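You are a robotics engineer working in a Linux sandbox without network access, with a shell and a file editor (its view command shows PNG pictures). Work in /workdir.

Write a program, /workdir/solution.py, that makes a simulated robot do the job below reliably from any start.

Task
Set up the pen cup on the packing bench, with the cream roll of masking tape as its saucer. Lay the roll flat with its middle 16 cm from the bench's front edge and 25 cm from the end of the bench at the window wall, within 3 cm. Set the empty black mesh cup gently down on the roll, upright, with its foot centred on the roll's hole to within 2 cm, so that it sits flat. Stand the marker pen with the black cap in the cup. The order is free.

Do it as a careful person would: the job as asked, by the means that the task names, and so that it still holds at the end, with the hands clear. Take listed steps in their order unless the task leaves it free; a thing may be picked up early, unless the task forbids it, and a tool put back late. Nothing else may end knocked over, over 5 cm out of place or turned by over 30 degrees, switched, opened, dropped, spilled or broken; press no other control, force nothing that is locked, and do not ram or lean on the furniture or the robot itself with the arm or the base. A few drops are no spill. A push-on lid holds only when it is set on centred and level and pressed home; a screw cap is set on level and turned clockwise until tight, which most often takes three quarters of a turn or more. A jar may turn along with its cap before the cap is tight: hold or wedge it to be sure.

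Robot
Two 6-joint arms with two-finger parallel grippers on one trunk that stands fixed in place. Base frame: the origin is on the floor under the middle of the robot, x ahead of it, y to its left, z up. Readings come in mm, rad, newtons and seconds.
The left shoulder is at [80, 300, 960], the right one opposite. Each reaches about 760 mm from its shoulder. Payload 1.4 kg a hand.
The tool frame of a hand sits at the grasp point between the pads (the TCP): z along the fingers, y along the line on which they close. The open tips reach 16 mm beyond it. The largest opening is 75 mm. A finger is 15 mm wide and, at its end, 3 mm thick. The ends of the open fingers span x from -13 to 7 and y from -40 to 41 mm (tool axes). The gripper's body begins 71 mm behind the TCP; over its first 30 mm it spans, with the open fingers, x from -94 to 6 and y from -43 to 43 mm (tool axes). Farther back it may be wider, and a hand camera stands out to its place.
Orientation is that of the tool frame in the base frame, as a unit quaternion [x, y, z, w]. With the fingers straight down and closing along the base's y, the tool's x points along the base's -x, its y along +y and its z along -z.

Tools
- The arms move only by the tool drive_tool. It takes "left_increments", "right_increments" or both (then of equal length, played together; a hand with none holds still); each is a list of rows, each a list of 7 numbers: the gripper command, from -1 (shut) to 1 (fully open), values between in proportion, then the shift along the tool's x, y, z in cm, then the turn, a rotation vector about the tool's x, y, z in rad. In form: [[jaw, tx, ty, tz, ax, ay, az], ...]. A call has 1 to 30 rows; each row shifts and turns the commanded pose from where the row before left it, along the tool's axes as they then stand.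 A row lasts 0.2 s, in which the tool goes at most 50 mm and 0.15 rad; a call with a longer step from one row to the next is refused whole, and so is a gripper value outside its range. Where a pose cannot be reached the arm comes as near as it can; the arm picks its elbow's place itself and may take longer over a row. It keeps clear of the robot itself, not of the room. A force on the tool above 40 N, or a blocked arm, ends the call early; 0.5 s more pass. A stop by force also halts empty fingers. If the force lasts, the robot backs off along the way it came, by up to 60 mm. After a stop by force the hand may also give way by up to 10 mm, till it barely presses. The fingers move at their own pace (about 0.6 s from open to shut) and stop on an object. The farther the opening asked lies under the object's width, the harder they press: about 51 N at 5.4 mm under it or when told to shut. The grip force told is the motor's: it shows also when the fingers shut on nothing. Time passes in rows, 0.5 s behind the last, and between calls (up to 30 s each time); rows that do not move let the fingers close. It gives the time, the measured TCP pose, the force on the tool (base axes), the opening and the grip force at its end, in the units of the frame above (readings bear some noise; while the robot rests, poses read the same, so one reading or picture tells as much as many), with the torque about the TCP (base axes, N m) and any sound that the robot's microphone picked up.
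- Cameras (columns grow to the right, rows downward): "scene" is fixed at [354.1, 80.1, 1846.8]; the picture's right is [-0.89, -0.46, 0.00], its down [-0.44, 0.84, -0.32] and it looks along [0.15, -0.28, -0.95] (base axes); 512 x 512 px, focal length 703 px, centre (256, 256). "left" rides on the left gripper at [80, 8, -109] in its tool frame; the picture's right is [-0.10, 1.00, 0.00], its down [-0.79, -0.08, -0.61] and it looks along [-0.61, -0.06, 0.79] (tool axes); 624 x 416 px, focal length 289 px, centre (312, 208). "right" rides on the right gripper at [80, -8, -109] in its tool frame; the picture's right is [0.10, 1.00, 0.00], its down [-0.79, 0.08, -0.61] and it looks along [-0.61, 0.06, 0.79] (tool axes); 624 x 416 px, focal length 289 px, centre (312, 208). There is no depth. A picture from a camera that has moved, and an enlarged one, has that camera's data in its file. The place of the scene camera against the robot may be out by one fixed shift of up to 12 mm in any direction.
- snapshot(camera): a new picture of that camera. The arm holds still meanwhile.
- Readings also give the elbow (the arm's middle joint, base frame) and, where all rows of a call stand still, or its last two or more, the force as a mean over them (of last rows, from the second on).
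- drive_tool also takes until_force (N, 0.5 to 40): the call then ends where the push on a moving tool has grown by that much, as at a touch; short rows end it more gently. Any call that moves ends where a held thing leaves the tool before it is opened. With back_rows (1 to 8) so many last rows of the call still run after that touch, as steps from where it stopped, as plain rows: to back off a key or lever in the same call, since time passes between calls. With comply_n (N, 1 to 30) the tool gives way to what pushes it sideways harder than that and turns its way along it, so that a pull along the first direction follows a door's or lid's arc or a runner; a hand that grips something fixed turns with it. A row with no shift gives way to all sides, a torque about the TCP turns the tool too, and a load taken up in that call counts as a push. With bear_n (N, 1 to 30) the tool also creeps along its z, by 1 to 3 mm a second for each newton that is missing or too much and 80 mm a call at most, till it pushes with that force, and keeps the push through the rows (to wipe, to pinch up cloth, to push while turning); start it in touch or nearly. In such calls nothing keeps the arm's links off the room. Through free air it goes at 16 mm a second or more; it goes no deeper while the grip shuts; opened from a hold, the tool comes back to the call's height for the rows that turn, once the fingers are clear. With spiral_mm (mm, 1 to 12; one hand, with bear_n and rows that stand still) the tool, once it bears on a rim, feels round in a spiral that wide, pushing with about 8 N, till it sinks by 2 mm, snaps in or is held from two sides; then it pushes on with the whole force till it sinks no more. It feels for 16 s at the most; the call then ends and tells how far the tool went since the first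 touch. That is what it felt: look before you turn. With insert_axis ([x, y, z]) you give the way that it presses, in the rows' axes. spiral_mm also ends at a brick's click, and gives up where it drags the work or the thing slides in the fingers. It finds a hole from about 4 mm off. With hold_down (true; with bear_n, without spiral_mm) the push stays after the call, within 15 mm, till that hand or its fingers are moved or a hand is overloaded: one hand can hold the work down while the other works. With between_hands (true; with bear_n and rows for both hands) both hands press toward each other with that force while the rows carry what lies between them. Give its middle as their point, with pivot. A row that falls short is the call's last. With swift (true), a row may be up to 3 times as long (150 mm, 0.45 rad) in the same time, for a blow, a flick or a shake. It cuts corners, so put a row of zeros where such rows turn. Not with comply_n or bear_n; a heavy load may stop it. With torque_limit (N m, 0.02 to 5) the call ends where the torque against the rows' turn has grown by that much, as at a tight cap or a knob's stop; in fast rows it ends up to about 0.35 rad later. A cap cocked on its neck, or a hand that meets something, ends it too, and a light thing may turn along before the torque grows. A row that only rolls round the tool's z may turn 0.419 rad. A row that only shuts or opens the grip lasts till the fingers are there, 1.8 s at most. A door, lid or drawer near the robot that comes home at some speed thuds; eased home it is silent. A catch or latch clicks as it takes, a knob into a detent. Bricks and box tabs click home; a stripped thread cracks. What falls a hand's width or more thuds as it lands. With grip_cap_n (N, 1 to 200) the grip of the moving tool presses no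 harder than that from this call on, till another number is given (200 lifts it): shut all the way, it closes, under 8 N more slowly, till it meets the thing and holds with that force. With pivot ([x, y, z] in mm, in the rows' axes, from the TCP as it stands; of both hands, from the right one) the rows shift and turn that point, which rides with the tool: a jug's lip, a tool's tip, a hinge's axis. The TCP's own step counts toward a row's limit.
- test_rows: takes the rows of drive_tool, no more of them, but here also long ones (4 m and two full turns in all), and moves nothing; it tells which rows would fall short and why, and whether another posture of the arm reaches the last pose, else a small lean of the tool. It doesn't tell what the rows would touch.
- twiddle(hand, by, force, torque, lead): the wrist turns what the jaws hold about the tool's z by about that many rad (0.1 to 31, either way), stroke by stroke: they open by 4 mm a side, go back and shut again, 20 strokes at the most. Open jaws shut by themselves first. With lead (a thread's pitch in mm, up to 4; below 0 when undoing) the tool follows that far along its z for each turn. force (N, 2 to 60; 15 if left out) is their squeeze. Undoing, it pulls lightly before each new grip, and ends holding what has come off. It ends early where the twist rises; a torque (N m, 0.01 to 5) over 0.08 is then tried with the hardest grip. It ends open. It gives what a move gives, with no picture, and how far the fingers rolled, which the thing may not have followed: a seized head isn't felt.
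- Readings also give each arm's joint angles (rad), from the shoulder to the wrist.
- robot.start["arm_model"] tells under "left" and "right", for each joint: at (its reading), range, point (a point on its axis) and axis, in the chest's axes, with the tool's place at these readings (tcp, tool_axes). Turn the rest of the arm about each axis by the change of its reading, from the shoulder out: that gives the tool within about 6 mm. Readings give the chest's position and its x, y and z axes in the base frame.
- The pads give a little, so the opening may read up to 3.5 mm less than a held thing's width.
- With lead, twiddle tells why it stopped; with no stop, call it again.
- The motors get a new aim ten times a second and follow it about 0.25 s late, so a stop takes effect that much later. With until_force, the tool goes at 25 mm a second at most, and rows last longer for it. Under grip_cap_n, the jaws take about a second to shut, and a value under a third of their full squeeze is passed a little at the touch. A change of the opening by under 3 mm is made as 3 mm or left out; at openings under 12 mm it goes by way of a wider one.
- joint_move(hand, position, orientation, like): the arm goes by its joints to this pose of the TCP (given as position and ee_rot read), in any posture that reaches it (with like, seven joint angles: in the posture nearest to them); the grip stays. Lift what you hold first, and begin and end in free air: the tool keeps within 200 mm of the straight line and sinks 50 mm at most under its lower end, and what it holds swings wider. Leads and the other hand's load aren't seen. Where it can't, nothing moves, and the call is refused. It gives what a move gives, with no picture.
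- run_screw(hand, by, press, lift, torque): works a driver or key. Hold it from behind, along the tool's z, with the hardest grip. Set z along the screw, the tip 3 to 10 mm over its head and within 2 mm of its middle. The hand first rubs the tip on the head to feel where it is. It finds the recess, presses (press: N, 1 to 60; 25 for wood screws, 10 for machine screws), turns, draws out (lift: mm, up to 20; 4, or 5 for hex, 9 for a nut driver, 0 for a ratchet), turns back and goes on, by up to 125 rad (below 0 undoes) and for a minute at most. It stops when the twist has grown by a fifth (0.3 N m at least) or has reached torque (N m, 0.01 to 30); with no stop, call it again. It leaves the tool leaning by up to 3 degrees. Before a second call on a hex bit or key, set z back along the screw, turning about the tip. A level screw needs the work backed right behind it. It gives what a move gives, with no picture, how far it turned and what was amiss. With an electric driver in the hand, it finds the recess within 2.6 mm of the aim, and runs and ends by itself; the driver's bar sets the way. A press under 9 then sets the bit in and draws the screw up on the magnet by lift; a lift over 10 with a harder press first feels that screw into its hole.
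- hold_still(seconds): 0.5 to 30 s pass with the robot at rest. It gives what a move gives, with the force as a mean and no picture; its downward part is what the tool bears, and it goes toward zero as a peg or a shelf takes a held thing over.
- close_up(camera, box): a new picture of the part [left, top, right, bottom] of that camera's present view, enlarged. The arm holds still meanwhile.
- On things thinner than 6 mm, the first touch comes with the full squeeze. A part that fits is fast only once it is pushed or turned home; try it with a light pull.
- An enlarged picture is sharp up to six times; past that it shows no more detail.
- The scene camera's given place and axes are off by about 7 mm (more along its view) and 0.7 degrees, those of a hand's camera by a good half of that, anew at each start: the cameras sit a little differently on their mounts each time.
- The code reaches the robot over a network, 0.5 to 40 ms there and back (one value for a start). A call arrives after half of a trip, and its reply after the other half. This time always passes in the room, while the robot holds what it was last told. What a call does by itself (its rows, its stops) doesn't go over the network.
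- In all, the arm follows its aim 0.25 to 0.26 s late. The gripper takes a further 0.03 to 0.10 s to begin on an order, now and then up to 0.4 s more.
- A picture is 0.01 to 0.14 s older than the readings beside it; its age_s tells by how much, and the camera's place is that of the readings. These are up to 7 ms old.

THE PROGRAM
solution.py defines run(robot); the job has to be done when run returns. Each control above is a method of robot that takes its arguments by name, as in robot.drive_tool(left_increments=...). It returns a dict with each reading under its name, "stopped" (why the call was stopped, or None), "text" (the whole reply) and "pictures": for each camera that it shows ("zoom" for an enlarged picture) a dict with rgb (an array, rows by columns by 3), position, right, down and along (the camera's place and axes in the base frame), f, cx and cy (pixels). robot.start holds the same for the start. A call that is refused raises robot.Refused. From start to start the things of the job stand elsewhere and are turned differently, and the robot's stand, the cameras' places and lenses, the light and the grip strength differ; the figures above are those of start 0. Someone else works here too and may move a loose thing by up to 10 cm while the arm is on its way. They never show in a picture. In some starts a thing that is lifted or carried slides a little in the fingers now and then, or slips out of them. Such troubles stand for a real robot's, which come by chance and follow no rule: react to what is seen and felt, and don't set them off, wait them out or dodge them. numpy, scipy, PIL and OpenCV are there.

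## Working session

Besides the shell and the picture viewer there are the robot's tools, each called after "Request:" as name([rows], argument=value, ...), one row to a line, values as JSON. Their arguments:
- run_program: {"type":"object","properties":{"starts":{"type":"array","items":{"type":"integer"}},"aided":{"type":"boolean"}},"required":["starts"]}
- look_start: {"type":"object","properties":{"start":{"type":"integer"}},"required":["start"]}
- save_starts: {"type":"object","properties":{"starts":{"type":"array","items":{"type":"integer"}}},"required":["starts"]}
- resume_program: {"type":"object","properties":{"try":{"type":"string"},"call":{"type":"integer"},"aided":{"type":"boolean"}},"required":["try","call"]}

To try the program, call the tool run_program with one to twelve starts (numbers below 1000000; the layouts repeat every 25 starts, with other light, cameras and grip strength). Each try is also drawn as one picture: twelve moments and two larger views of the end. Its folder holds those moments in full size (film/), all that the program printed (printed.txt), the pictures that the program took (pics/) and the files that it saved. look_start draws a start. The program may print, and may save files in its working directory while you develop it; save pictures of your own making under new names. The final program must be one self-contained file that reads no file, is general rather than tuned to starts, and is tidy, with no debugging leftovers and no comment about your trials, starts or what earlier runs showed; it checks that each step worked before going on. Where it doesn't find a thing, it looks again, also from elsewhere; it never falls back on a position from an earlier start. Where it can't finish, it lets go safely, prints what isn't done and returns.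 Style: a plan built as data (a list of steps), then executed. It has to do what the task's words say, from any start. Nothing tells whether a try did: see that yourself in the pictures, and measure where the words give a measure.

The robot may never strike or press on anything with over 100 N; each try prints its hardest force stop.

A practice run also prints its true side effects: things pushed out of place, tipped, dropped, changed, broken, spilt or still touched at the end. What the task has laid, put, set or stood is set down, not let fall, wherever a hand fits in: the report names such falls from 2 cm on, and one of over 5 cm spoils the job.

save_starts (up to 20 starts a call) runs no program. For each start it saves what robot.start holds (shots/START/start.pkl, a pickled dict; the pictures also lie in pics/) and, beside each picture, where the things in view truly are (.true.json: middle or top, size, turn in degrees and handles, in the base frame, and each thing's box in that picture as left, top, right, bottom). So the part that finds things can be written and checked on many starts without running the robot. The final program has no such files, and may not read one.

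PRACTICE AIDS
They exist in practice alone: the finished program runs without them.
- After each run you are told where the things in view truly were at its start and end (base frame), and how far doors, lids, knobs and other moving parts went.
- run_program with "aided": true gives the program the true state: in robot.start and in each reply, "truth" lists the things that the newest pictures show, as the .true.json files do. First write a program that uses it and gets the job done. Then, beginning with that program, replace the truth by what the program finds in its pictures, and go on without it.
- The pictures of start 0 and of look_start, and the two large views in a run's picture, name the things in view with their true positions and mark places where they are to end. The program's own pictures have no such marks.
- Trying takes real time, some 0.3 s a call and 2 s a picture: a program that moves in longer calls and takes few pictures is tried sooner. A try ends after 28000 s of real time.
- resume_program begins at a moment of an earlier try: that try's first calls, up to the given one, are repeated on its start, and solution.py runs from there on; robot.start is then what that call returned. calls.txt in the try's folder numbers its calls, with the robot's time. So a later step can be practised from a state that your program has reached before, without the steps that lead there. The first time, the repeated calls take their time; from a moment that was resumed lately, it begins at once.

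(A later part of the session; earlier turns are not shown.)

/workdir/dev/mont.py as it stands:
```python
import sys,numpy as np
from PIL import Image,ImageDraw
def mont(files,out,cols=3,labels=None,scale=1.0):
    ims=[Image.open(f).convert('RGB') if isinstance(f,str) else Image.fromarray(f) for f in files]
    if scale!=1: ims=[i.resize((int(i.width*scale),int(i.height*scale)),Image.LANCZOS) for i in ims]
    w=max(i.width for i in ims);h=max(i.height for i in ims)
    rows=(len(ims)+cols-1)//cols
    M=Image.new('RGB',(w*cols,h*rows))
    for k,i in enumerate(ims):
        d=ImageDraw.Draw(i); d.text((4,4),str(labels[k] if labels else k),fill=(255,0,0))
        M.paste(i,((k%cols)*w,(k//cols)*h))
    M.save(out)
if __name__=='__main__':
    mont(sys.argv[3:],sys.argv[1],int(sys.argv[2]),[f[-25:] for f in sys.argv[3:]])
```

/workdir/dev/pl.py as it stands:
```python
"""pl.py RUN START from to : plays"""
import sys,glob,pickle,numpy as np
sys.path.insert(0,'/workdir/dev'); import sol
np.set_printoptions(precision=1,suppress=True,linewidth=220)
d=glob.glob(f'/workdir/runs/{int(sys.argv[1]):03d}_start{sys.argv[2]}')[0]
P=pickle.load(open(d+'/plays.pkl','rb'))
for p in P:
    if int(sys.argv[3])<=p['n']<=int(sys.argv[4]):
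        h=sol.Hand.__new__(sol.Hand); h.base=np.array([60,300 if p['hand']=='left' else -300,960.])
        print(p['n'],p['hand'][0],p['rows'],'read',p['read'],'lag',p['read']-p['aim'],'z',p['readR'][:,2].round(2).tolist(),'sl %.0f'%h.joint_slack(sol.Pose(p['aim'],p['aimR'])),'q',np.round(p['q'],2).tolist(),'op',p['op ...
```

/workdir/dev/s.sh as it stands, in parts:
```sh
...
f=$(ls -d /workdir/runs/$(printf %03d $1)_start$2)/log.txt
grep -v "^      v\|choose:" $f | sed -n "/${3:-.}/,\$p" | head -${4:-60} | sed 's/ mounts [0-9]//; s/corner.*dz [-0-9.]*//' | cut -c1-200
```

View /workdir/view/a.png

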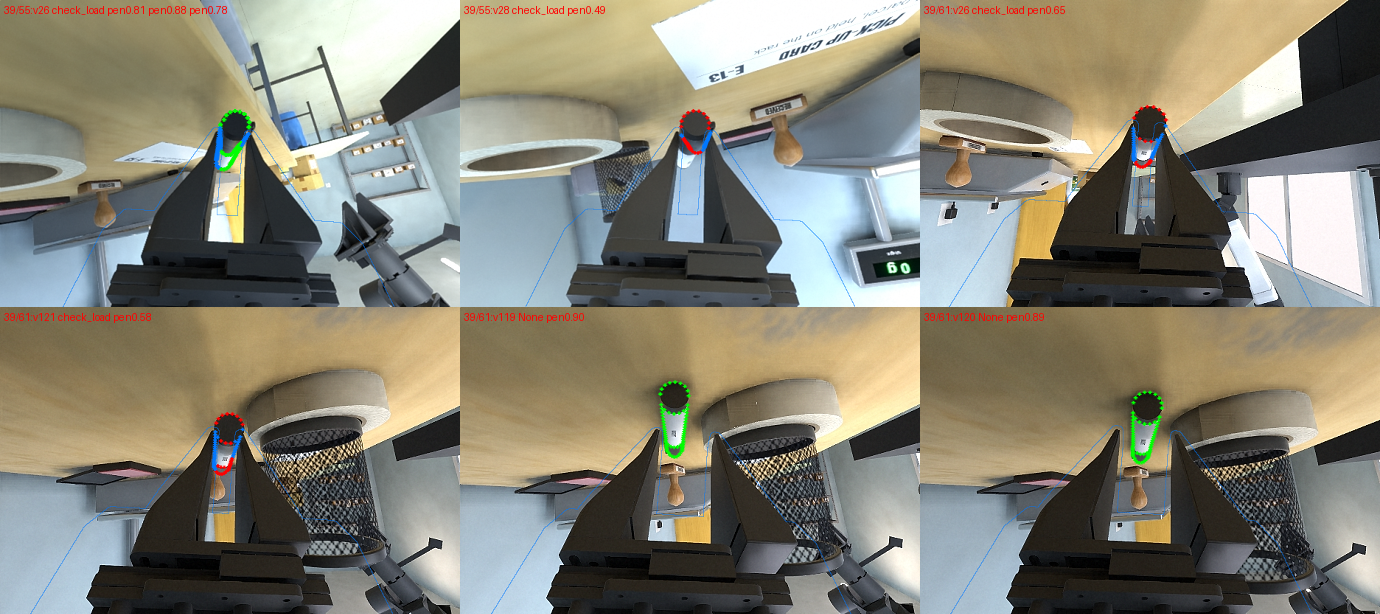

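```bash
cd /workdir && grep -v "      v\|recheck" runs/039_start61/log.txt | awk '/stand the pen/{f=1} f' | cut -c1-230 | sed 's/corner.*dz//' | head -75
```

```text
stand the pen in the cup
   [177 t184] choose: right tilt 30 turn 4 side 1
   [177 t184] choose: right tilt 30 turn 4 side 1
   [181 t192] match: right pen d[10.3  3.5 -0.7] 0.9deg bias [ 4.  13.9 11.1] twist [-0.5  3.2 -2.7] mounts 5
no hand can take the pen where it is
   [188 t201] survey:  -21.4 cup [170.4 247.6] z924 t0 roll [161.9 248.4] z862 t0 pen [243.5 228.7] z859 t90 stands False TRUE roll[503, -50, 862]t0 cup[512, -52, 924]t0 pen[587, -70, 859]t0
stand the pen in the cup
   [188 t201] choose: left tilt 24 turn 24 side -1
   [188 t201] choose: left tilt 24 turn 24 side -1
   [192 t209] match: left pen d[-42.1  28.5 -63.5] 0.6deg bias [-41.8  28.2 -63.5] twist [ 0.2 -0.3 -0.5] mounts 2
   [192 t209] choose: left tilt 16 turn 12 side -1
   ** TRUE MOVE pen pot [512.0, -52.0, 924.0] yaw 157.0 -> [521.0, -59.0, 924.0] yaw 148.0 call 192 tag None
the left hand doesn't get where it is sent
the left hand doesn't get where it is sent
   ** TRUE MOVE masking tape [504.0, -53.0, 863.0] yaw 20.0 -> [484.0, -31.0, 862.0] yaw 54.0 call 196 tag survey
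   ** TRUE MOVE pen pot [521.0, -60.0, 924.0] yaw 148.0 -> [501.0, -25.0, 924.0] yaw -177.0 call 196 tag survey
   [203 t223] survey:  -21.4 cup [159.6 274.3] z924 t0 roll [142.5 267.7] z862 t0 pen [243.5 228.7] z859 t90 stands False TRUE roll[484, -31, 862]t0 cup[501, -25, 924]t0 pen[587, -70, 859]t0
lay the roll at its place
   [203 t223] choose: right tilt 38 turn 40 side 1
   [203 t223] choose: right tilt 38 turn 40 side 1
   [207 t234] match: right cup d[-10.4  -0.8  -5.4] 0.9deg bias [-5.6 14.3  7. ] twist [-0.7  2.3 -2.5] mounts 5
   [207 t234] choose: right tilt 38 turn 40 side 1
   [209 t238] match: right cup d[-0.5 -0.5  0.8] 0.3deg bias [-6.4 13.5  7.8] twist [-0.7  2.6 -2.5] mounts 5
   [212 t242] sink: miss [-0.9  0.  -4.7] [-0.3  0.6 -0. ] lag [-1.9  0.4 -4.1] F 1.8
   [213 t242] match: right cup d[ 1.2 -0.5  0.8] 0.1deg bias [-5.3 12.9  8.7] twist [-0.7  2.7 -2.6] mounts 5
   [215 t243] sink: miss [-0.5  1.3 -0.8] [-0.3  0.5 -0.1] lag [-1.4  1.4 -3.3] F 2.5
   [216 t244] set_jaw: 0 -> 5.2
   [219 t248] check_load: [ 24.5 -37.4  39.7] [-0.612, 0.008, -0.791] tilt 0.8 err [ 0.5 -0.2  0.5] open 5.2 TRUE roll[484, -31, 862]t0 cup[497, -25, 946]t1 pen[587, -70, 859]t0
   [223 t252] check_load: [ 24.4 -37.9  39.6] [-0.611, 0.008, -0.792] tilt 0.3 err [ 2.4 -3.7 -1.6] open 5.2 TRUE roll[484, -31, 862]t0 cup[410, -162, 939]t0 pen[587, -70, 859]t0
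   [233 t262] sink: miss [0.2 0.7 0. ] [ 0.2 -0.2  0.1] lag [-4.6  0.6 -0.3] F 0.7
   release pen pot fell [ 0.  0. -1.]
   [241 t269] survey:  -21.4 cup [ 71.  137.7] z899 t0 roll [142.7 267.8] z862 t0 pen [243.5 228.7] z859 t90 stands False TRUE roll[484, -31, 862]t0 cup[412, -162, 899]t0 pen[587, -70, 859]t0
lay the roll at its place
   [241 t269] choose: right tilt 30 turn 40 side 1
   [245 t275] match: right roll d[-0.7  0.1 -2.4] 0.2deg bias [-5.8 13.1  6.5] twist [-0.6  2.6 -2.6] mounts 5
   [245 t275] choose: right tilt 30 turn 40 side 1
   [247 t278] match: right roll d[-0.3  0.7  0.5] 0.1deg bias [-6.  13.7  7.1] twist [-0.5  2.6 -2.6] mounts 5
   [252 t283] sink: miss [-0.   0.1  0.2] [ 0.2 -0.   0.1] lag [-1.6  1.   6.8] F 1.2
   [253 t283] match: right roll d[ 0.2  0.5 -0.3] 0.1deg bias [-5.9 14.2  6.7] twist [-0.6  2.6 -2.6] mounts 5
   [256 t286] sink: miss [ 0.4  0.2 -1.1] [-0.2  0.2 -0.1] lag [-1.1  1.4  6.8] F 1.4
   [257 t287] set_jaw: 0 -> 15.9
   [260 t291] check_load: [  1.  -46.    9.8] [-0.5, 0.015, -0.866] tilt 1.1 err [0.3 0.8 1.3] open 15.9 TRUE roll[480, -34, 884]t1 cup[412, -162, 899]t0 pen[587, -70, 859]t0
   [264 t294] check_load: [  1.4 -46.2  10.1] [-0.5, 0.012, -0.866] tilt 0.4 err [ 1.8 -1.5  0.1] open 15.9 TRUE roll[498, -48, 891]t0 cup[412, -162, 899]t0 pen[587, -70, 859]t0
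   [277 t304] sink: miss [ 0.2 -0.1  1.2] [ 0.1 -0.3  0.1] lag [-3.7 -0.7  3.7] F 1.7
   release masking tape fell [ 0.  0. -1.]
   [285 t313] survey:  -21.4 cup [ 71.  137.7] z899 t0 roll [159.5 251.1] z862 t0 pen [243.5 228.7] z859 t90 stands False TRUE roll[501, -48, 862]t0 cup[412, -162, 899]t0 pen[587, -70, 859]t0
set the cup on the roll
   [285 t313] choose: right tilt 38 turn 30 side 1
   [289 t318] match: right cup d[ 0.9 -1.8 -0.5] 0.3deg bias [-4.8 12.8  6.5] twist [-0.8  2.4 -2.5] mounts 5
   [289 t318] choose: right tilt 38 turn 30 side 1
   [292 t322] match: right cup d[-0.5 -1.5  0.4] 0.1deg bias [-5.5 11.1  6.9] twist [-0.7  2.6 -2.5] mounts 5
   [296 t327] sink: miss [1.  1.  0.3] [-0.1 -0.1  0.1] lag [-1.3 -0.   4.5] F 1.3
   [297 t327] match: right cup d[-0.2 -0.4 -0.2] 0.3deg bias [-5.5 10.9  6.6] twist [-0.8  2.2 -2.5] mounts 5
   [299 t329] sink: miss [-0.4  0.7  0.7] [ 0.1 -0.4  0.1] lag [-2.2  0.1  4. ] F 2.6
   [300 t330] set_jaw: 0 -> 4.8
   [303 t334] check_load: [ 24.5 -37.5  40.3] [-0.617, 0.004, -0.787] tilt 0.1 err [ 2.  -0.4  1. ] open 4.4 TRUE roll[501, -48, 862]t0 cup[410, -162, 924]t0 pen[587, -70, 859]t0
   [307 t338] check_load: [ 23.5 -37.4  42.6] [-0.576, 0.005, -0.818] tilt 2.4 err [0.3 1.8 1.2] open 4.1 TRUE roll[501, -48, 862]t0 cup[505, -47, 960]t2 pen[587, -70, 859]t0
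   [315 t346] sink: miss [1.8 0.8 3.1] [-0.2 -0.   0.1] lag [-3.5 -0.7 -9.9] F 0.1
   release pen pot fell [0. 0. 0.]
   [323 t353] survey:  -21.4 cup [164.8 251.1] z924 t0 roll [159.5 251.1] z862 t0 pen [243.5 228.7] z859 t90 stands False TRUE roll[501, -48, 862]t0 cup[507, -48, 924]t0 pen[587, -70, 859]t0
stand the pen in the cup
   [323 t353] choose: left tilt 30 turn 12 side -1
   [323 t353] choose: left tilt 30 turn 12 side -1
   [327 t360] match: left pen d[ 3.5 -5.2 -0.8] 0.7deg bias [-37.6  23.2 -64.3] twist [ 0.6 -0.4 -1.1] mounts 3
   [327 t360] choose: left tilt 30 turn 12 side -1
   ** TRUE MOVE masking tape [501.0, -48.0, 862.0] yaw 46.0 -> [505.0, -58.0, 862.0] yaw 35.0 call 327 tag None
   ** TRUE MOVE pen pot [507.0, -48.0, 924.0] yaw 175.0 -> [510.0, -60.0, 924.0] yaw 163.0 call 327 tag None
the left hand doesn't get where it is sent
the left hand doesn't get where it is sent
   [336 t373] survey:  -21.4 cup [168.4 238.9] z924 t0 roll [163.5 240.2] z862 t0 pen [243.5 228.7] z859 t90 stands False TRUE roll[505, -59, 862]t0 cup[510, -60, 924]t0 pen[587, -70, 859]t0
stand the pen in the cup
   [336 t373] choose: left tilt 30 turn 12 side -1
   [336 t373] choose: left tilt 30 turn 12 side -1
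   [340 t380] match: left pen d[ 34.4 -12.2  44.3] 0.3deg bias [ -2.9  11.2 -19.9] twist [ 0.7 -0.5 -1.3] mounts 4
no hand can take the pen where it is
```

```bash
cd /workdir && grep -n "search pen" runs/039_start61/log.txt | awk -F: '$1>150' | cut -c1-110 | head -24; grep -n "match: left pen" runs/039_start61/log.txt | cut -c1-60; grep -v "      v\|recheck" runs/039_start61/log.txt | tail -32 | cut -c1-200 | sed 's/corner.*dz//'
```

```text
167:      v51 search pen [589.2 -73.9 856.2] [0.22, 0.97, 0.0] q1.00 s1.00
168:      v54 search pen [589.4 -74.  856.2] [0.22, 0.97, 0.05] q0.97 s1.00
169:      v54 search pen [589.5 -74.1 854.5] [0.23, 0.97, 0.0] q0.97 s1.00
178:      v55 search pen [599.7 -70.4 858.3] [0.24, 0.97, 0.01] q1.00 s0.87
187:      v57 search pen [589.2 -74.  856.1] [0.22, 0.97, 0.0] q1.00 s1.00
188:      v60 search pen [589.4 -74.  856.1] [0.23, 0.97, 0.04] q0.97 s1.00
189:      v60 search pen [589.5 -74.1 854.2] [0.23, 0.97, 0.0] q0.99 s1.00
200:      v61 search pen [547.3 -45.4 795.5] [0.24, 0.97, 0.0] q0.87 s1.00
221:      v63 search pen [589.3 -74.  856.1] [0.22, 0.98, 0.0] q1.00 s1.00
222:      v68 search pen [589.4 -74.  856. ] [0.23, 0.97, 0.04] q0.99 s1.00
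223:      v68 search pen [589.5 -74.1 854.5] [0.23, 0.97, 0.0] q0.99 s1.00
263:      v77 search pen [589.3 -74.  856.1] [0.22, 0.98, 0.0] q1.00 s1.00
264:      v80 search pen [589.5 -74.1 854.4] [0.23, 0.97, 0.02] q0.99 s1.00
265:      v80 search pen [589.5 -74.1 854. ] [0.23, 0.97, -0.0] q0.99 s1.00
302:      v89 search pen [589.3 -74.  856.2] [0.22, 0.97, 0.0] q1.00 s1.00
303:      v92 search pen [589.4 -74.  856.2] [0.22, 0.97, 0.04] q0.97 s1.00
304:      v92 search pen [589.5 -74.1 854.2] [0.23, 0.97, -0.0] q0.97 s1.00
342:      v101 search pen [589.2 -74.  856. ] [0.22, 0.97, 0.0] q1.00 s1.00
343:      v104 search pen [589.5 -74.1 854.1] [0.23, 0.97, 0.02] q0.99 s1.00
344:      v104 search pen [589.4 -74.1 854.3] [0.23, 0.97, -0.0] q0.99 s1.00
354:      v105 search pen [592.8 -79.1 858.2] [0.24, 0.97, 0.0] q0.80 s1.00
367:      v107 search pen [589.2 -73.9 856.2] [0.22, 0.97, 0.0] q1.00 s1.00
368:      v110 search pen [589.4 -73.9 856.4] [0.23, 0.97, 0.04] q0.98 s1.00
369:      v110 search pen [589.5 -74.1 854.2] [0.23, 0.97, 0.0] q0.99 s1.00
201:   [192 t209] match: left pen d[-42.1  28.5 -63.5] 0.6de
355:   [327 t360] match: left pen d[ 3.5 -5.2 -0.8] 0.7deg b
379:   [340 t380] match: left pen d[ 34.4 -12.2  44.3] 0.3de
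473:   [434 t487] match: left pen d[ 5.6 12.5 19. ] 0.3deg b
476:   [437 t490] match: left pen d[ 0.6 -0.5  2.6] 0.7deg b
479:   [442 t494] match: left pen d[ 1.6 -1.2  0.1] 0.1deg b
   [386 t430] survey:  -21.4 cup [168.2 238.8] z924 t0 roll [163.5 240.2] z862 t0 pen [245.2 229.7] z859 t90 stands False TRUE roll[505, -59, 862]t0 cup[510, -60, 924]t0 pen
stand the pen in the cup
   [386 t430] choose: right tilt -40 turn -6 side -1
   [386 t430] choose: right tilt -40 turn -6 side -1
   [390 t436] match: right pen d[ 2.7 -3.  -3.1] 0.4deg bias [-2.1  5.8  0. ] twist [-0.3  2.2 -1.9] mounts 5
   [390 t436] choose: right tilt -40 turn -6 side -1
   [393 t441] match: right pen d[-2.5  4.4  1.6] 0.3deg bias [-4.5 10.2  1.6] twist [-0.3  2.2 -1.9] mounts 5
   [395 t443] sink: miss [-0.8 -0.3 -5.1] [-0.5  1.3 -0.1] lag [-4.1 -0.8 -8.7] F 0.4
   [396 t443] match: right pen d[-0.6  2.2  0.8] 0.7deg bias [-5.6 12.5  2.4] twist [-0.6  2.2 -2.3] mounts 5
   [401 t447] sink: miss [ 1.3 -1.5  1. ] [-0.2  0.2  0.5] lag [-2.9 -1.  -5.8] F 0.8
   [402 t448] set_jaw: 0 -> 15.5
   [405 t451] check_load: [-31.8  -1.   34.9] [-0.798, -0.012, 0.602] tilt 87.3 err [-0.4 -5.7  6. ] open 15.5 TRUE roll[505, -59, 862]t0 cup[510, -60, 924]t0 pen[584, -70, 882]t6
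   [408 t458] check_load: [-28.9   0.6  38.4] [-0.753, 0.002, 0.658] tilt 94.4 err [-6.4  0.3  5.3] open 15.5 TRUE roll[505, -59, 862]t0 cup[510, -60, 924]t0 pen[378, 76, 880]t9
   [422 t470] sink: miss [1.  1.3 6.9] [ 0.8 -0.3  0.2] lag [-1.5  0.8  8.1] F 4.4
   release marker pen fell [ 2.  0. -1.]
   [430 t479] survey:  -21.4 cup [168.7 238.8] z924 t0 roll [163.5 240.3] z862 t0 pen [ 40.7 379.5] z859 t90 stands False TRUE roll[505, -59, 862]t0 cup[510, -60, 924]t0 pen
stand the pen in the cup
   [430 t479] choose: left tilt 10 turn 0 side 1
   [430 t479] choose: left tilt 10 turn 0 side 1
   [434 t487] match: left pen d[ 5.6 12.5 19. ] 0.3deg bias [ 2.7 23.8 -0.9] twist [ 0.7 -0.5 -1.4] mounts 5
   [434 t487] choose: left tilt 10 turn 0 side 1
   [437 t490] match: left pen d[ 0.6 -0.5  2.6] 0.7deg bias [ 3.9 23.1  1.7] twist [ 0.6 -0.5 -0.8] mounts 5
   [441 t494] sink: miss [ 0.9 -1.  -0.3] [-0.1  0.2 -0.2] lag [ 1.1 -1.5  7.3] F 1.8
   [442 t494] match: left pen d[ 1.6 -1.2  0.1] 0.1deg bias [ 5.6 21.9  1.9] twist [ 0.6 -0.5 -0.7] mounts 5
   [447 t498] sink: miss [-0.9 -0.3  0.7] [-0.3  0.  -0.2] lag [ 0.  -1.7  9.3] F 3.5
   [448 t499] set_jaw: 0 -> 15.5
   [451 t503] check_load: [46.4  0.1 18.7] [0.988, -0.013, 0.157] tilt 89.3 err [-1.9 -2.9  1.4] open 15.5 TRUE roll[505, -59, 862]t0 cup[510, -60, 924]t0 pen[378, 84, 884]t10
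   !! call 453 stopped in row 6 (left hand): the held thing left the tool; the commanded pose is now the measured one ['stopped in row 6 (left hand): the held thing left the tool; the commanded pose i
the left hand was stopped: stopped in row 6 (left hand): the held thing left the tool; the commanded pose is now the measured one
   [460 t513] survey:  -21.4 cup [168.7 238.8] z924 t0 roll [163.5 240.3] z862 t0 pen [ 48.8 365. ] z859 t90 stands False TRUE roll[505, -59, 862]t0 cup[510, -60, 924]t0 pen
not done: stand the pen in the cup
cpu 59.9 calls 460 pics 148
```

```bash
cd /workdir && python3 dev/lk.py 39/61 61 105 111 39/66:56; grep -v "      v\|recheck" runs/039_start66/log.txt | awk '/stand the pen/{f=1} f' | cut -c1-210 | sed 's/corner.*dz//' | head -60
```

```text
stand the pen in the cup
   [141 t147] choose: right tilt -24 turn -24 side 1
   [141 t147] choose: right tilt 38 turn 30 side 1
   [141 t147] choose: right tilt 38 turn 30 side 1
   [145 t155] match: right cup d[-1.8  3.  -6.5] 0.8deg bias [-4.2  2.6 13.2] twist [-1.3  4.7  0.9] mounts 5
   [145 t155] choose: right tilt 38 turn 30 side 1
   [148 t159] match: right cup d[-1.3  2.   0.3] 0.5deg bias [-6.1  4.1 13.6] twist [-1.2  5.2  0.8] mounts 5
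   [150 t162] sink: miss [ 0.2  1.6 -0.6] [-0.6  1.1  0.4] lag [-0.3 -0.7 -2.7] F 0.1
   [151 t162] match: right cup d[0.  0.2 0.8] 0.2deg bias [-6.   4.4 14.2] twist [-1.3  5.1  0.9] mounts 5
   [153 t164] sink: miss [1.  1.  0.8] [-0.3  0.7  0. ] lag [ 0.6 -0.2 -2.5] F 1.7
   [154 t165] set_jaw: 0 -> 4.9
   [157 t168] check_load: [ 23.4 -37.   39.8] [-0.599, 0.002, -0.801] tilt 0.9 err [ 0.  -0.8  1.3] open 4.8 TRUE roll[507, -104, 862]t0 cup[518, -105, 951]t1 pen[589, -85, 859]t0
   [161 t173] check_load: [ 23.3 -37.2  39.4] [-0.599, 0.001, -0.801] tilt 0.1 err [ 1.3 -5.5 -0.3] open 4.8 TRUE roll[507, -104, 862]t0 cup[411, -206, 939]t0 pen[589, -85, 859]t0
   [173 t184] sink: miss [1.7 0.7 1.3] [ 0.2 -0.4 -0. ] lag [-2.1 -0.4  1.7] F 2.3
   release pen pot fell [ 1.  0. -1.]
   [181 t190] survey:  -10.8 roll [164.4 242.8] z862 t0 pen [245.3 260.9] z859 t90 cup [ 71.5 141.4] z899 t0 stands False TRUE roll[507, -104, 862]t0 cup[414, -206, 899]t0 pen[589,
   [181 t190] choose: right tilt -8 turn 24 side -1
   [181 t190] choose: right tilt -8 turn 24 side -1
   [185 t199] match: right pen d[ 12.3   5.2 -30.2] 0.5deg bias [  6.8   9.5 -16. ] twist [-1.3  5.2  1.3] mounts 5
   [185 t199] choose: right tilt -8 turn 24 side -1
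   [188 t202] match: right pen d[-8.9  1.4 11.1] 3.1deg bias [ 0.2 12.5 -4.8] twist [-0.8  6.5  4. ] mounts 5
   [192 t206] sink: miss [ 8.2 -0.4  6.6] [-0.1 -1.  -1.1] lag [ 2.4 -0.9  7.9] F 1.9
   [193 t206] match: right pen d[-0.9  2.2  0.1] 3.6deg bias [ 2.2 16.5 -4.7] twist [-0.2  8.1  7.3] mounts 5
   [197 t210] sink: miss [-1.7 -0.5 15.7] [-0.3  0.4  0. ] lag [-0.1 -1.7 10.3] F -1.3
the fingers met something over the pen
   [205 t220] survey:  -10.8 roll [164.4 242.8] z862 t0 pen [246.4 261.7] z859 t90 cup [ 71.6 141.3] z899 t0 stands False TRUE roll[507, -104, 862]t0 cup[414, -206, 899]t0 pen[590,
set the cup on the roll
   [205 t220] choose: right tilt 38 turn 20 side 1
   [209 t226] match: right cup d[-15.3 -23.6  11.7] 5.0deg bias [ -7.6 -10.4  15. ] twist [2.9 5.2 4.7] mounts 5
   [209 t226] choose: right tilt 38 turn 20 side 1
   [211 t229] match: right cup d[ 0.7  3.6 -1.1] 1.0deg bias [-6.7 -5.3 13.4] twist [2.2 4.7 5.2] mounts 5
   [215 t234] sink: miss [ 0.4 -0.7 -0. ] [ 0.1 -0.2  0.1] lag [-0.2 -0.   4.8] F 1.1
   [216 t234] match: right cup d[-1.3  2.3 -0.1] 0.1deg bias [-8.1 -3.  13.3] twist [2.2 4.8 5.3] mounts 5
   [219 t236] sink: miss [ 0.1 -1.5 -1.1] [0.1 0.1 0.2] lag [-1.  -0.   4.4] F 0.7
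   [220 t238] set_jaw: 0 -> 4.8
   [223 t241] check_load: [ 25.1 -36.3  37.4] [-0.614, -0.0, -0.789] tilt 0.4 err [0.1 0.4 1.3] open 4.7 TRUE roll[507, -104, 862]t0 cup[409, -207, 923]t0 pen[590, -84, 859]t18
   [227 t246] check_load: [ 24.6 -36.6  37.4] [-0.613, 0.001, -0.79] tilt 0.3 err [-0.6  4.1  0.4] open 4.7 TRUE roll[507, -104, 862]t0 cup[512, -108, 963]t0 pen[590, -84, 859]t18
   [236 t254] sink: miss [3.1 1.9 3.6] [ 0.4 -0.9 -0. ] lag [-0.9  0.2 -1.8] F 2.5
   release pen pot fell [0. 0. 0.]
   [243 t261] survey:  -10.8 roll [164.3 242.9] z862 t0 pen [246.4 261.7] z859 t90 cup [174.1 241.7] z924 t0 stands False TRUE roll[507, -104, 862]t0 cup[517, -105, 924]t0 pen[590,
stand the pen in the cup
   [243 t261] choose: right tilt -24 turn -18 side 1
   [243 t261] choose: right tilt 38 turn 30 side 1
   [243 t261] choose: right tilt 38 turn 30 side 1
   [247 t269] match: right cup d[ 6.4 -5.7 -1. ] 0.5deg bias [-1.7 -7.9 12.4] twist [1.8 4.6 5.5] mounts 5
   [247 t269] choose: right tilt 38 turn 30 side 1
   [250 t272] match: right cup d[-5.7 10.1  0.7] 0.3deg bias [-7.7  1.8 13.1] twist [1.9 4.9 5.5] mounts 5
   [253 t276] sink: miss [ 3.1 -4.3  0.6] [-0.4  0.4  0.2] lag [-0.7 -0.3  1.9] F 1.4
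   [254 t276] match: right cup d[-1.   0.1  0.7] 0.2deg bias [-8.5  2.  13.8] twist [2.  4.7 5.4] mounts 5
   [260 t281] sink: miss [ 0.1  0.4 -1.4] [ 0.   0.  -0.1] lag [-0.3 -0.3 -3.4] F 1.4
   [261 t282] set_jaw: 0 -> 4.9
   [264 t286] check_load: [ 24.  -36.9  39.4] [-0.604, 0.003, -0.797] tilt 1.3 err [ 0.4 -2.   0.7] open 4.9 TRUE roll[507, -104, 862]t0 cup[515, -103, 952]t1 pen[590, -84, 859]t18
   [268 t290] check_load: [ 23.8 -37.1  38.9] [-0.604, 0.001, -0.797] tilt 0.4 err [ 1.4 -5.9 -0.5] open 4.9 TRUE roll[507, -104, 862]t0 cup[413, -205, 942]t0 pen[590, -84, 859]t18
   [281 t302] sink: miss [3.  0.8 1.9] [ 0.3 -0.7 -0.3] lag [-1.8  0.5  3.3] F 2.7
   release pen pot fell [ 0.  0. -1.]
   [289 t309] survey:  -10.8 roll [164.4 242.8] z862 t0 pen [246.4 261.7] z859 t90 cup [ 73.1 142.4] z899 t0 stands False TRUE roll[507, -104, 862]t0 cup[415, -205, 899]t0 pen[590,
   [289 t309] choose: right tilt 0 turn -24 side 1
   [289 t309] choose: right tilt 0 turn -24 side 1
   [293 t316] match: right pen d[17.   2.5 -2.8] 4.4deg bias [ 5.3  5.9 11. ] twist [1.7 6.5 1.5] mounts 5
   [293 t316] choose: right tilt 8 turn 24 side -1
```

View /workdir/view/a.png

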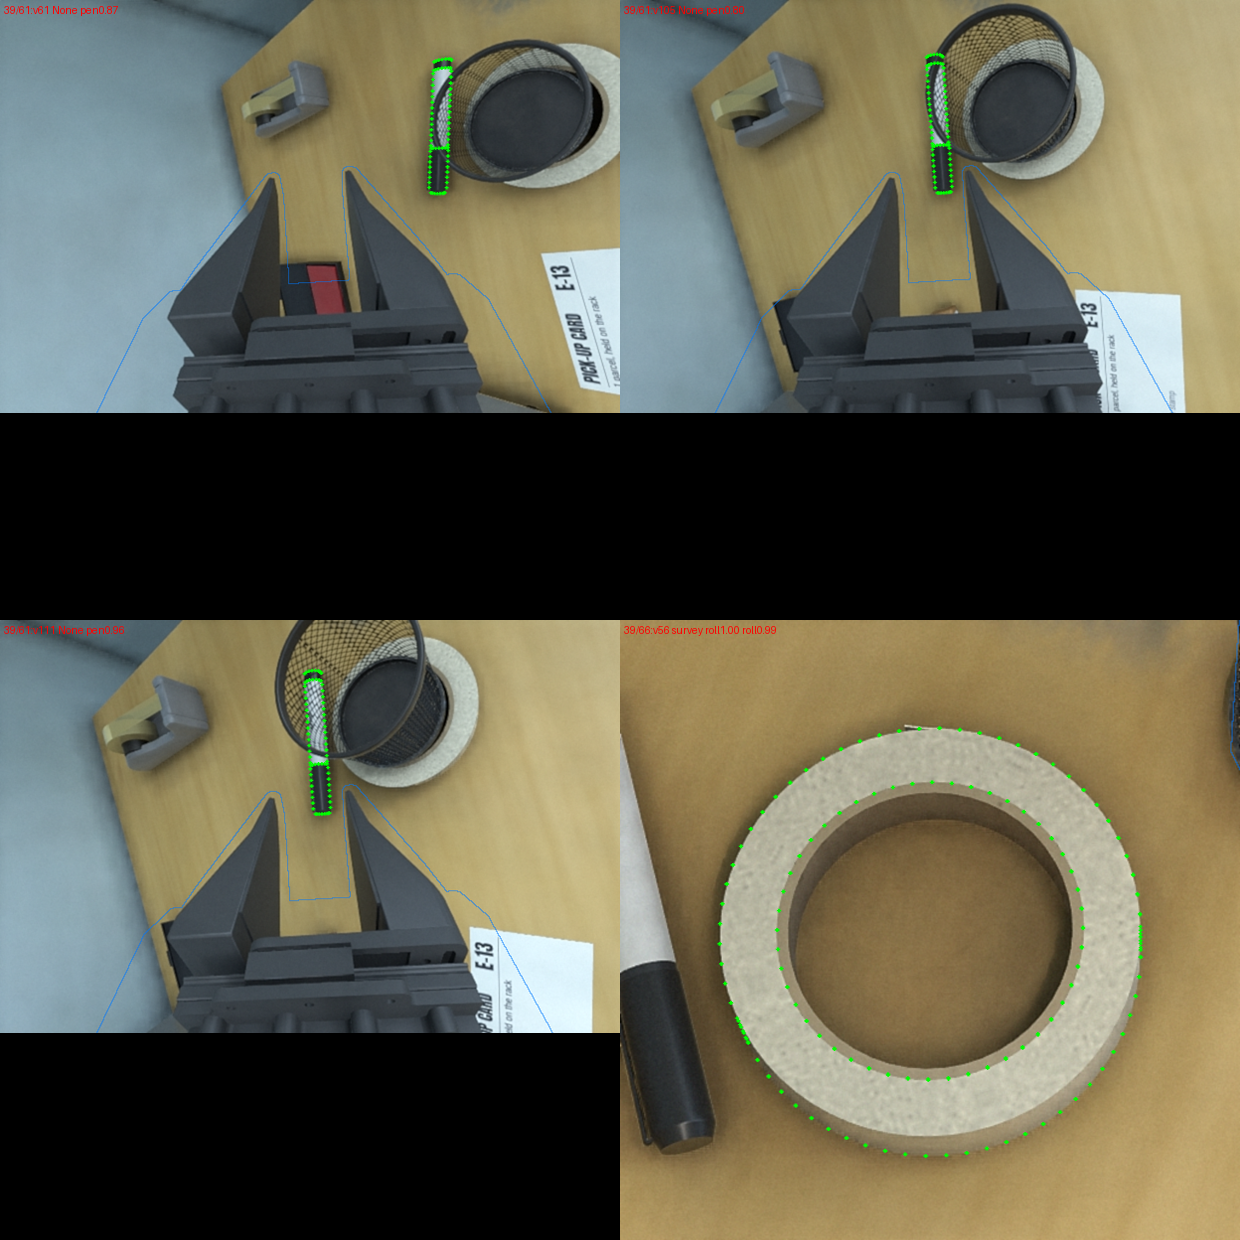

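```bash
cd /workdir && grep -B1 "match: right pen" runs/039_start66/log.txt | grep -o "v[0-9]* search.*" | cut -c1-90 | head; python3 dev/lk.py -z 39/61 61 105 111 39/66:$(grep -B1 "match: right pen" runs/039_start66/log.txt | grep -o "v[0-9]*" | tr -d v | head -6 | tr '\n' ' ')
```

```text
v58 search pen [605.  -71.7 828.8] [-0.57, 0.82, 0.0] q0.80 s1.00
v60 search pen [583.8 -75.5 870.1] [-0.61, 0.79, -0.01] q0.73 s0.69
v61 search pen [591.8 -74.7 859.1] [-0.62, 0.79, 0.0] q0.79 s0.76
v90 search pen [610.8 -73.7 856.2] [-0.6, 0.8, 0.0] q0.97 s0.86
v92 search pen [596.8 -77.1 848.2] [-0.62, 0.78, -0.01] q0.85 s0.80
v93 search pen [586.2 -74.2 856.4] [-0.68, 0.74, -0.01] q0.80 s0.61
v122 search pen [622.7 -66.3 852.8] [-0.65, 0.76, 0.01] q0.82 s0.74
v128 search pen [588.7 -74.6 855.2] [-0.64, 0.77, -0.0] q0.77 s1.00
v131 search pen [585.  -84.1 846. ] [-0.65, 0.76, -0.01] q0.80 s1.00
v133 search pen [571.6 -86.7 864.7] [-0.64, 0.77, -0.0] q0.76 s0.69
```

View /workdir/view/a.png

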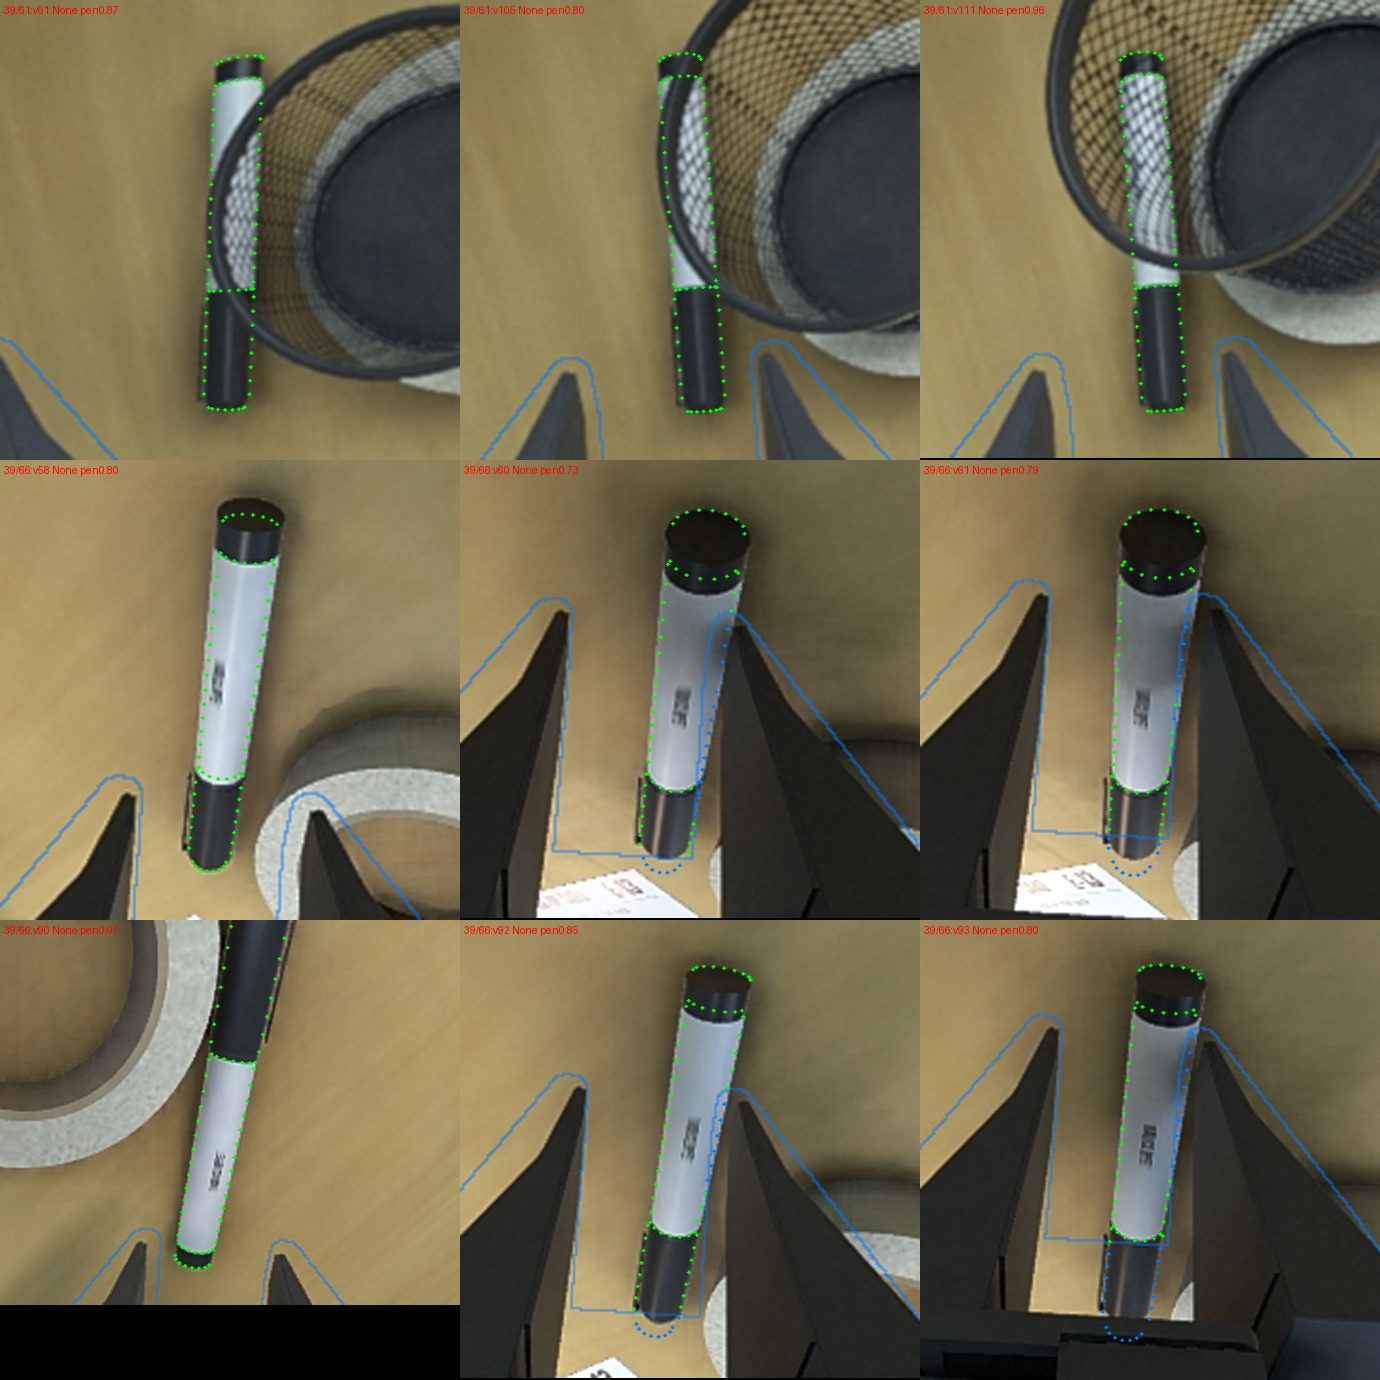

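```bash
cd /workdir && python3 dev/pl.py 39 61 186 197 | cut -c1-190; python3 dev/pl.py 39 61 323 341 | cut -c1-190; python3 dev/lk.py -r 39/61 62 106 112 113
```

```text
189 l 2 read [ 275.1  424.2 1007. ] lag [-2.2 -0.   1.9] z [0.41, 0.24, -0.88] sl 38 q [-0.52, -0.38, 0.0, 2.05, 0.97, 1.58, 0.0] op 35.9 Fz -0.5 ([587.0, -70.0, 859.0], 0)
190 l 20 read [ 574.9  -19.4 1025.8] lag [  0.6   4.9 -10.7] z [0.35, -0.52, -0.78] sl 7 q [0.39, 0.97, 0.0, 0.48, 1.11, 1.21, 1.74] op 35.9 Fz 1.1 ([587.0, -70.0, 859.0], 0)
193 l 15 read [566.4  -7.  885.2] lag [10.9 -8.2 40. ] z [0.19, -0.38, -0.9] sl 16 q [0.4, 1.07, 0.0, 0.73, 1.0, 1.29, 1.74] op 35.9 Fz 5.8 ([587.0, -70.0, 859.0], 0)
194 l 7 read [570.6  -8.5 882.8] lag [ 26.  -17.9  77.6] z [0.19, -0.39, -0.9] sl 14 q [0.39, 1.1, 0.0, 0.67, 1.02, 1.28, 1.75] op 35.9 Fz 12.6 ([587.0, -70.0, 859.0], 0)
195 l 2 read [570.6  -8.5 882.7] lag [ 26.  -17.9  77.5] z [0.19, -0.39, -0.9] sl 14 q [0.39, 1.1, 0.0, 0.67, 1.02, 1.28, 1.75] op 35.9 Fz 13.6 ([587.0, -70.0, 859.0], 0)
196 l 9 read [571.8  -8.6 884.6] lag [ 27.2 -18.   43.4] z [0.18, -0.36, -0.91] sl 8 q [0.4, 1.17, 0.0, 0.52, 1.13, 1.3, 1.75] op 35.5 Fz 6.1 ([587.0, -70.0, 859.0], 0)
197 l 19 read [ 277.8  422.1 1001.2] lag [ 0.5 -2.1 -3.9] z [0.4, 0.24, -0.88] sl 38 q [-0.5, -0.37, 0.0, 2.07, 0.95, 1.59, 0.02] op 35.9 Fz -3.6 ([587.0, -70.0, 859.0], 0)
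324 l 2 read [ 278.5  423.6 1005.3] lag [ 1.2 -0.6  0.2] z [0.41, 0.25, -0.88] sl 38 q [-0.51, -0.37, 0.0, 2.06, 0.96, 1.58, 0.01] op 35.9 Fz 0.0 ([587.0, -70.0, 859.0], 0)
325 l 18 read [536.6   8.4 964.2] lag [-0.6  1.8 -4.1] z [0.04, -0.52, -0.86] sl 5 q [0.34, 1.06, 0.0, 0.48, 1.36, 1.08, 1.68] op 35.9 Fz 1.9 ([587.0, -70.0, 859.0], 0)
328 l 10 read [566.3  -8.2 884.7] lag [ 5.4 -9.3 40.4] z [0.09, -0.59, -0.8] sl 14 q [0.34, 1.14, 0.0, 0.69, 0.98, 1.02, 1.67] op 35.9 Fz 6.0 ([587.0, -70.0, 859.0], 0)
329 l 7 read [572.2  -3.3 862.9] lag [ 16.8 -13.7  59. ] z [0.08, -0.58, -0.81] sl 12 q [0.32, 1.2, 0.0, 0.65, 0.97, 1.02, 1.67] op 35.9 Fz 9.3 ([587.0, -70.0, 859.0], 0)
330 l 2 read [572.   -3.2 862.9] lag [ 16.6 -13.6  59. ] z [0.08, -0.58, -0.81] sl 12 q [0.32, 1.2, 0.0, 0.66, 0.97, 1.02, 1.67] op 35.9 Fz 10.1 ([587.0, -70.0, 859.0], 0)
331 l 9 read [572.9  -3.  864. ] lag [ 17.5 -13.4  24.1] z [0.08, -0.55, -0.83] sl 7 q [0.33, 1.23, 0.0, 0.57, 1.04, 1.05, 1.67] op 35.5 Fz 2.1 ([587.0, -70.0, 859.0], 0)
332 l 19 read [271.5 422.2 995.3] lag [-5.8 -2.  -9.8] z [0.4, 0.23, -0.89] sl 38 q [-0.52, -0.38, 0.0, 2.09, 0.95, 1.58, -0.0] op 35.9 Fz -4.0 ([587.0, -70.0, 859.0], 0)
337 l 2 read [ 275.6  424.5 1002.4] lag [4.1 2.3 7.1] z [0.41, 0.24, -0.88] sl 37 q [-0.52, -0.38, 0.0, 2.07, 0.95, 1.58, -0.0] op 35.9 Fz -1.1 ([587.0, -70.0, 859.0], 0)
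338 l 18 read [545.7   8.  986.4] lag [ 4.3  6.4 16.8] z [0.18, -0.58, -0.79] sl 28 q [0.33, 0.85, 0.0, 0.84, 1.03, 1.06, 1.66] op 35.9 Fz 0.4 ([587.0, -70.0, 859.0], 0)
341 l 2 read [545.7   7.9 986.4] lag [ 4.3  6.3 16.8] z [0.18, -0.58, -0.79] sl 28 q [0.33, 0.85, 0.0, 0.84, 1.02, 1.06, 1.66] op 35.9 Fz 2.4 ([587.0, -70.0, 859.0], 0)
```

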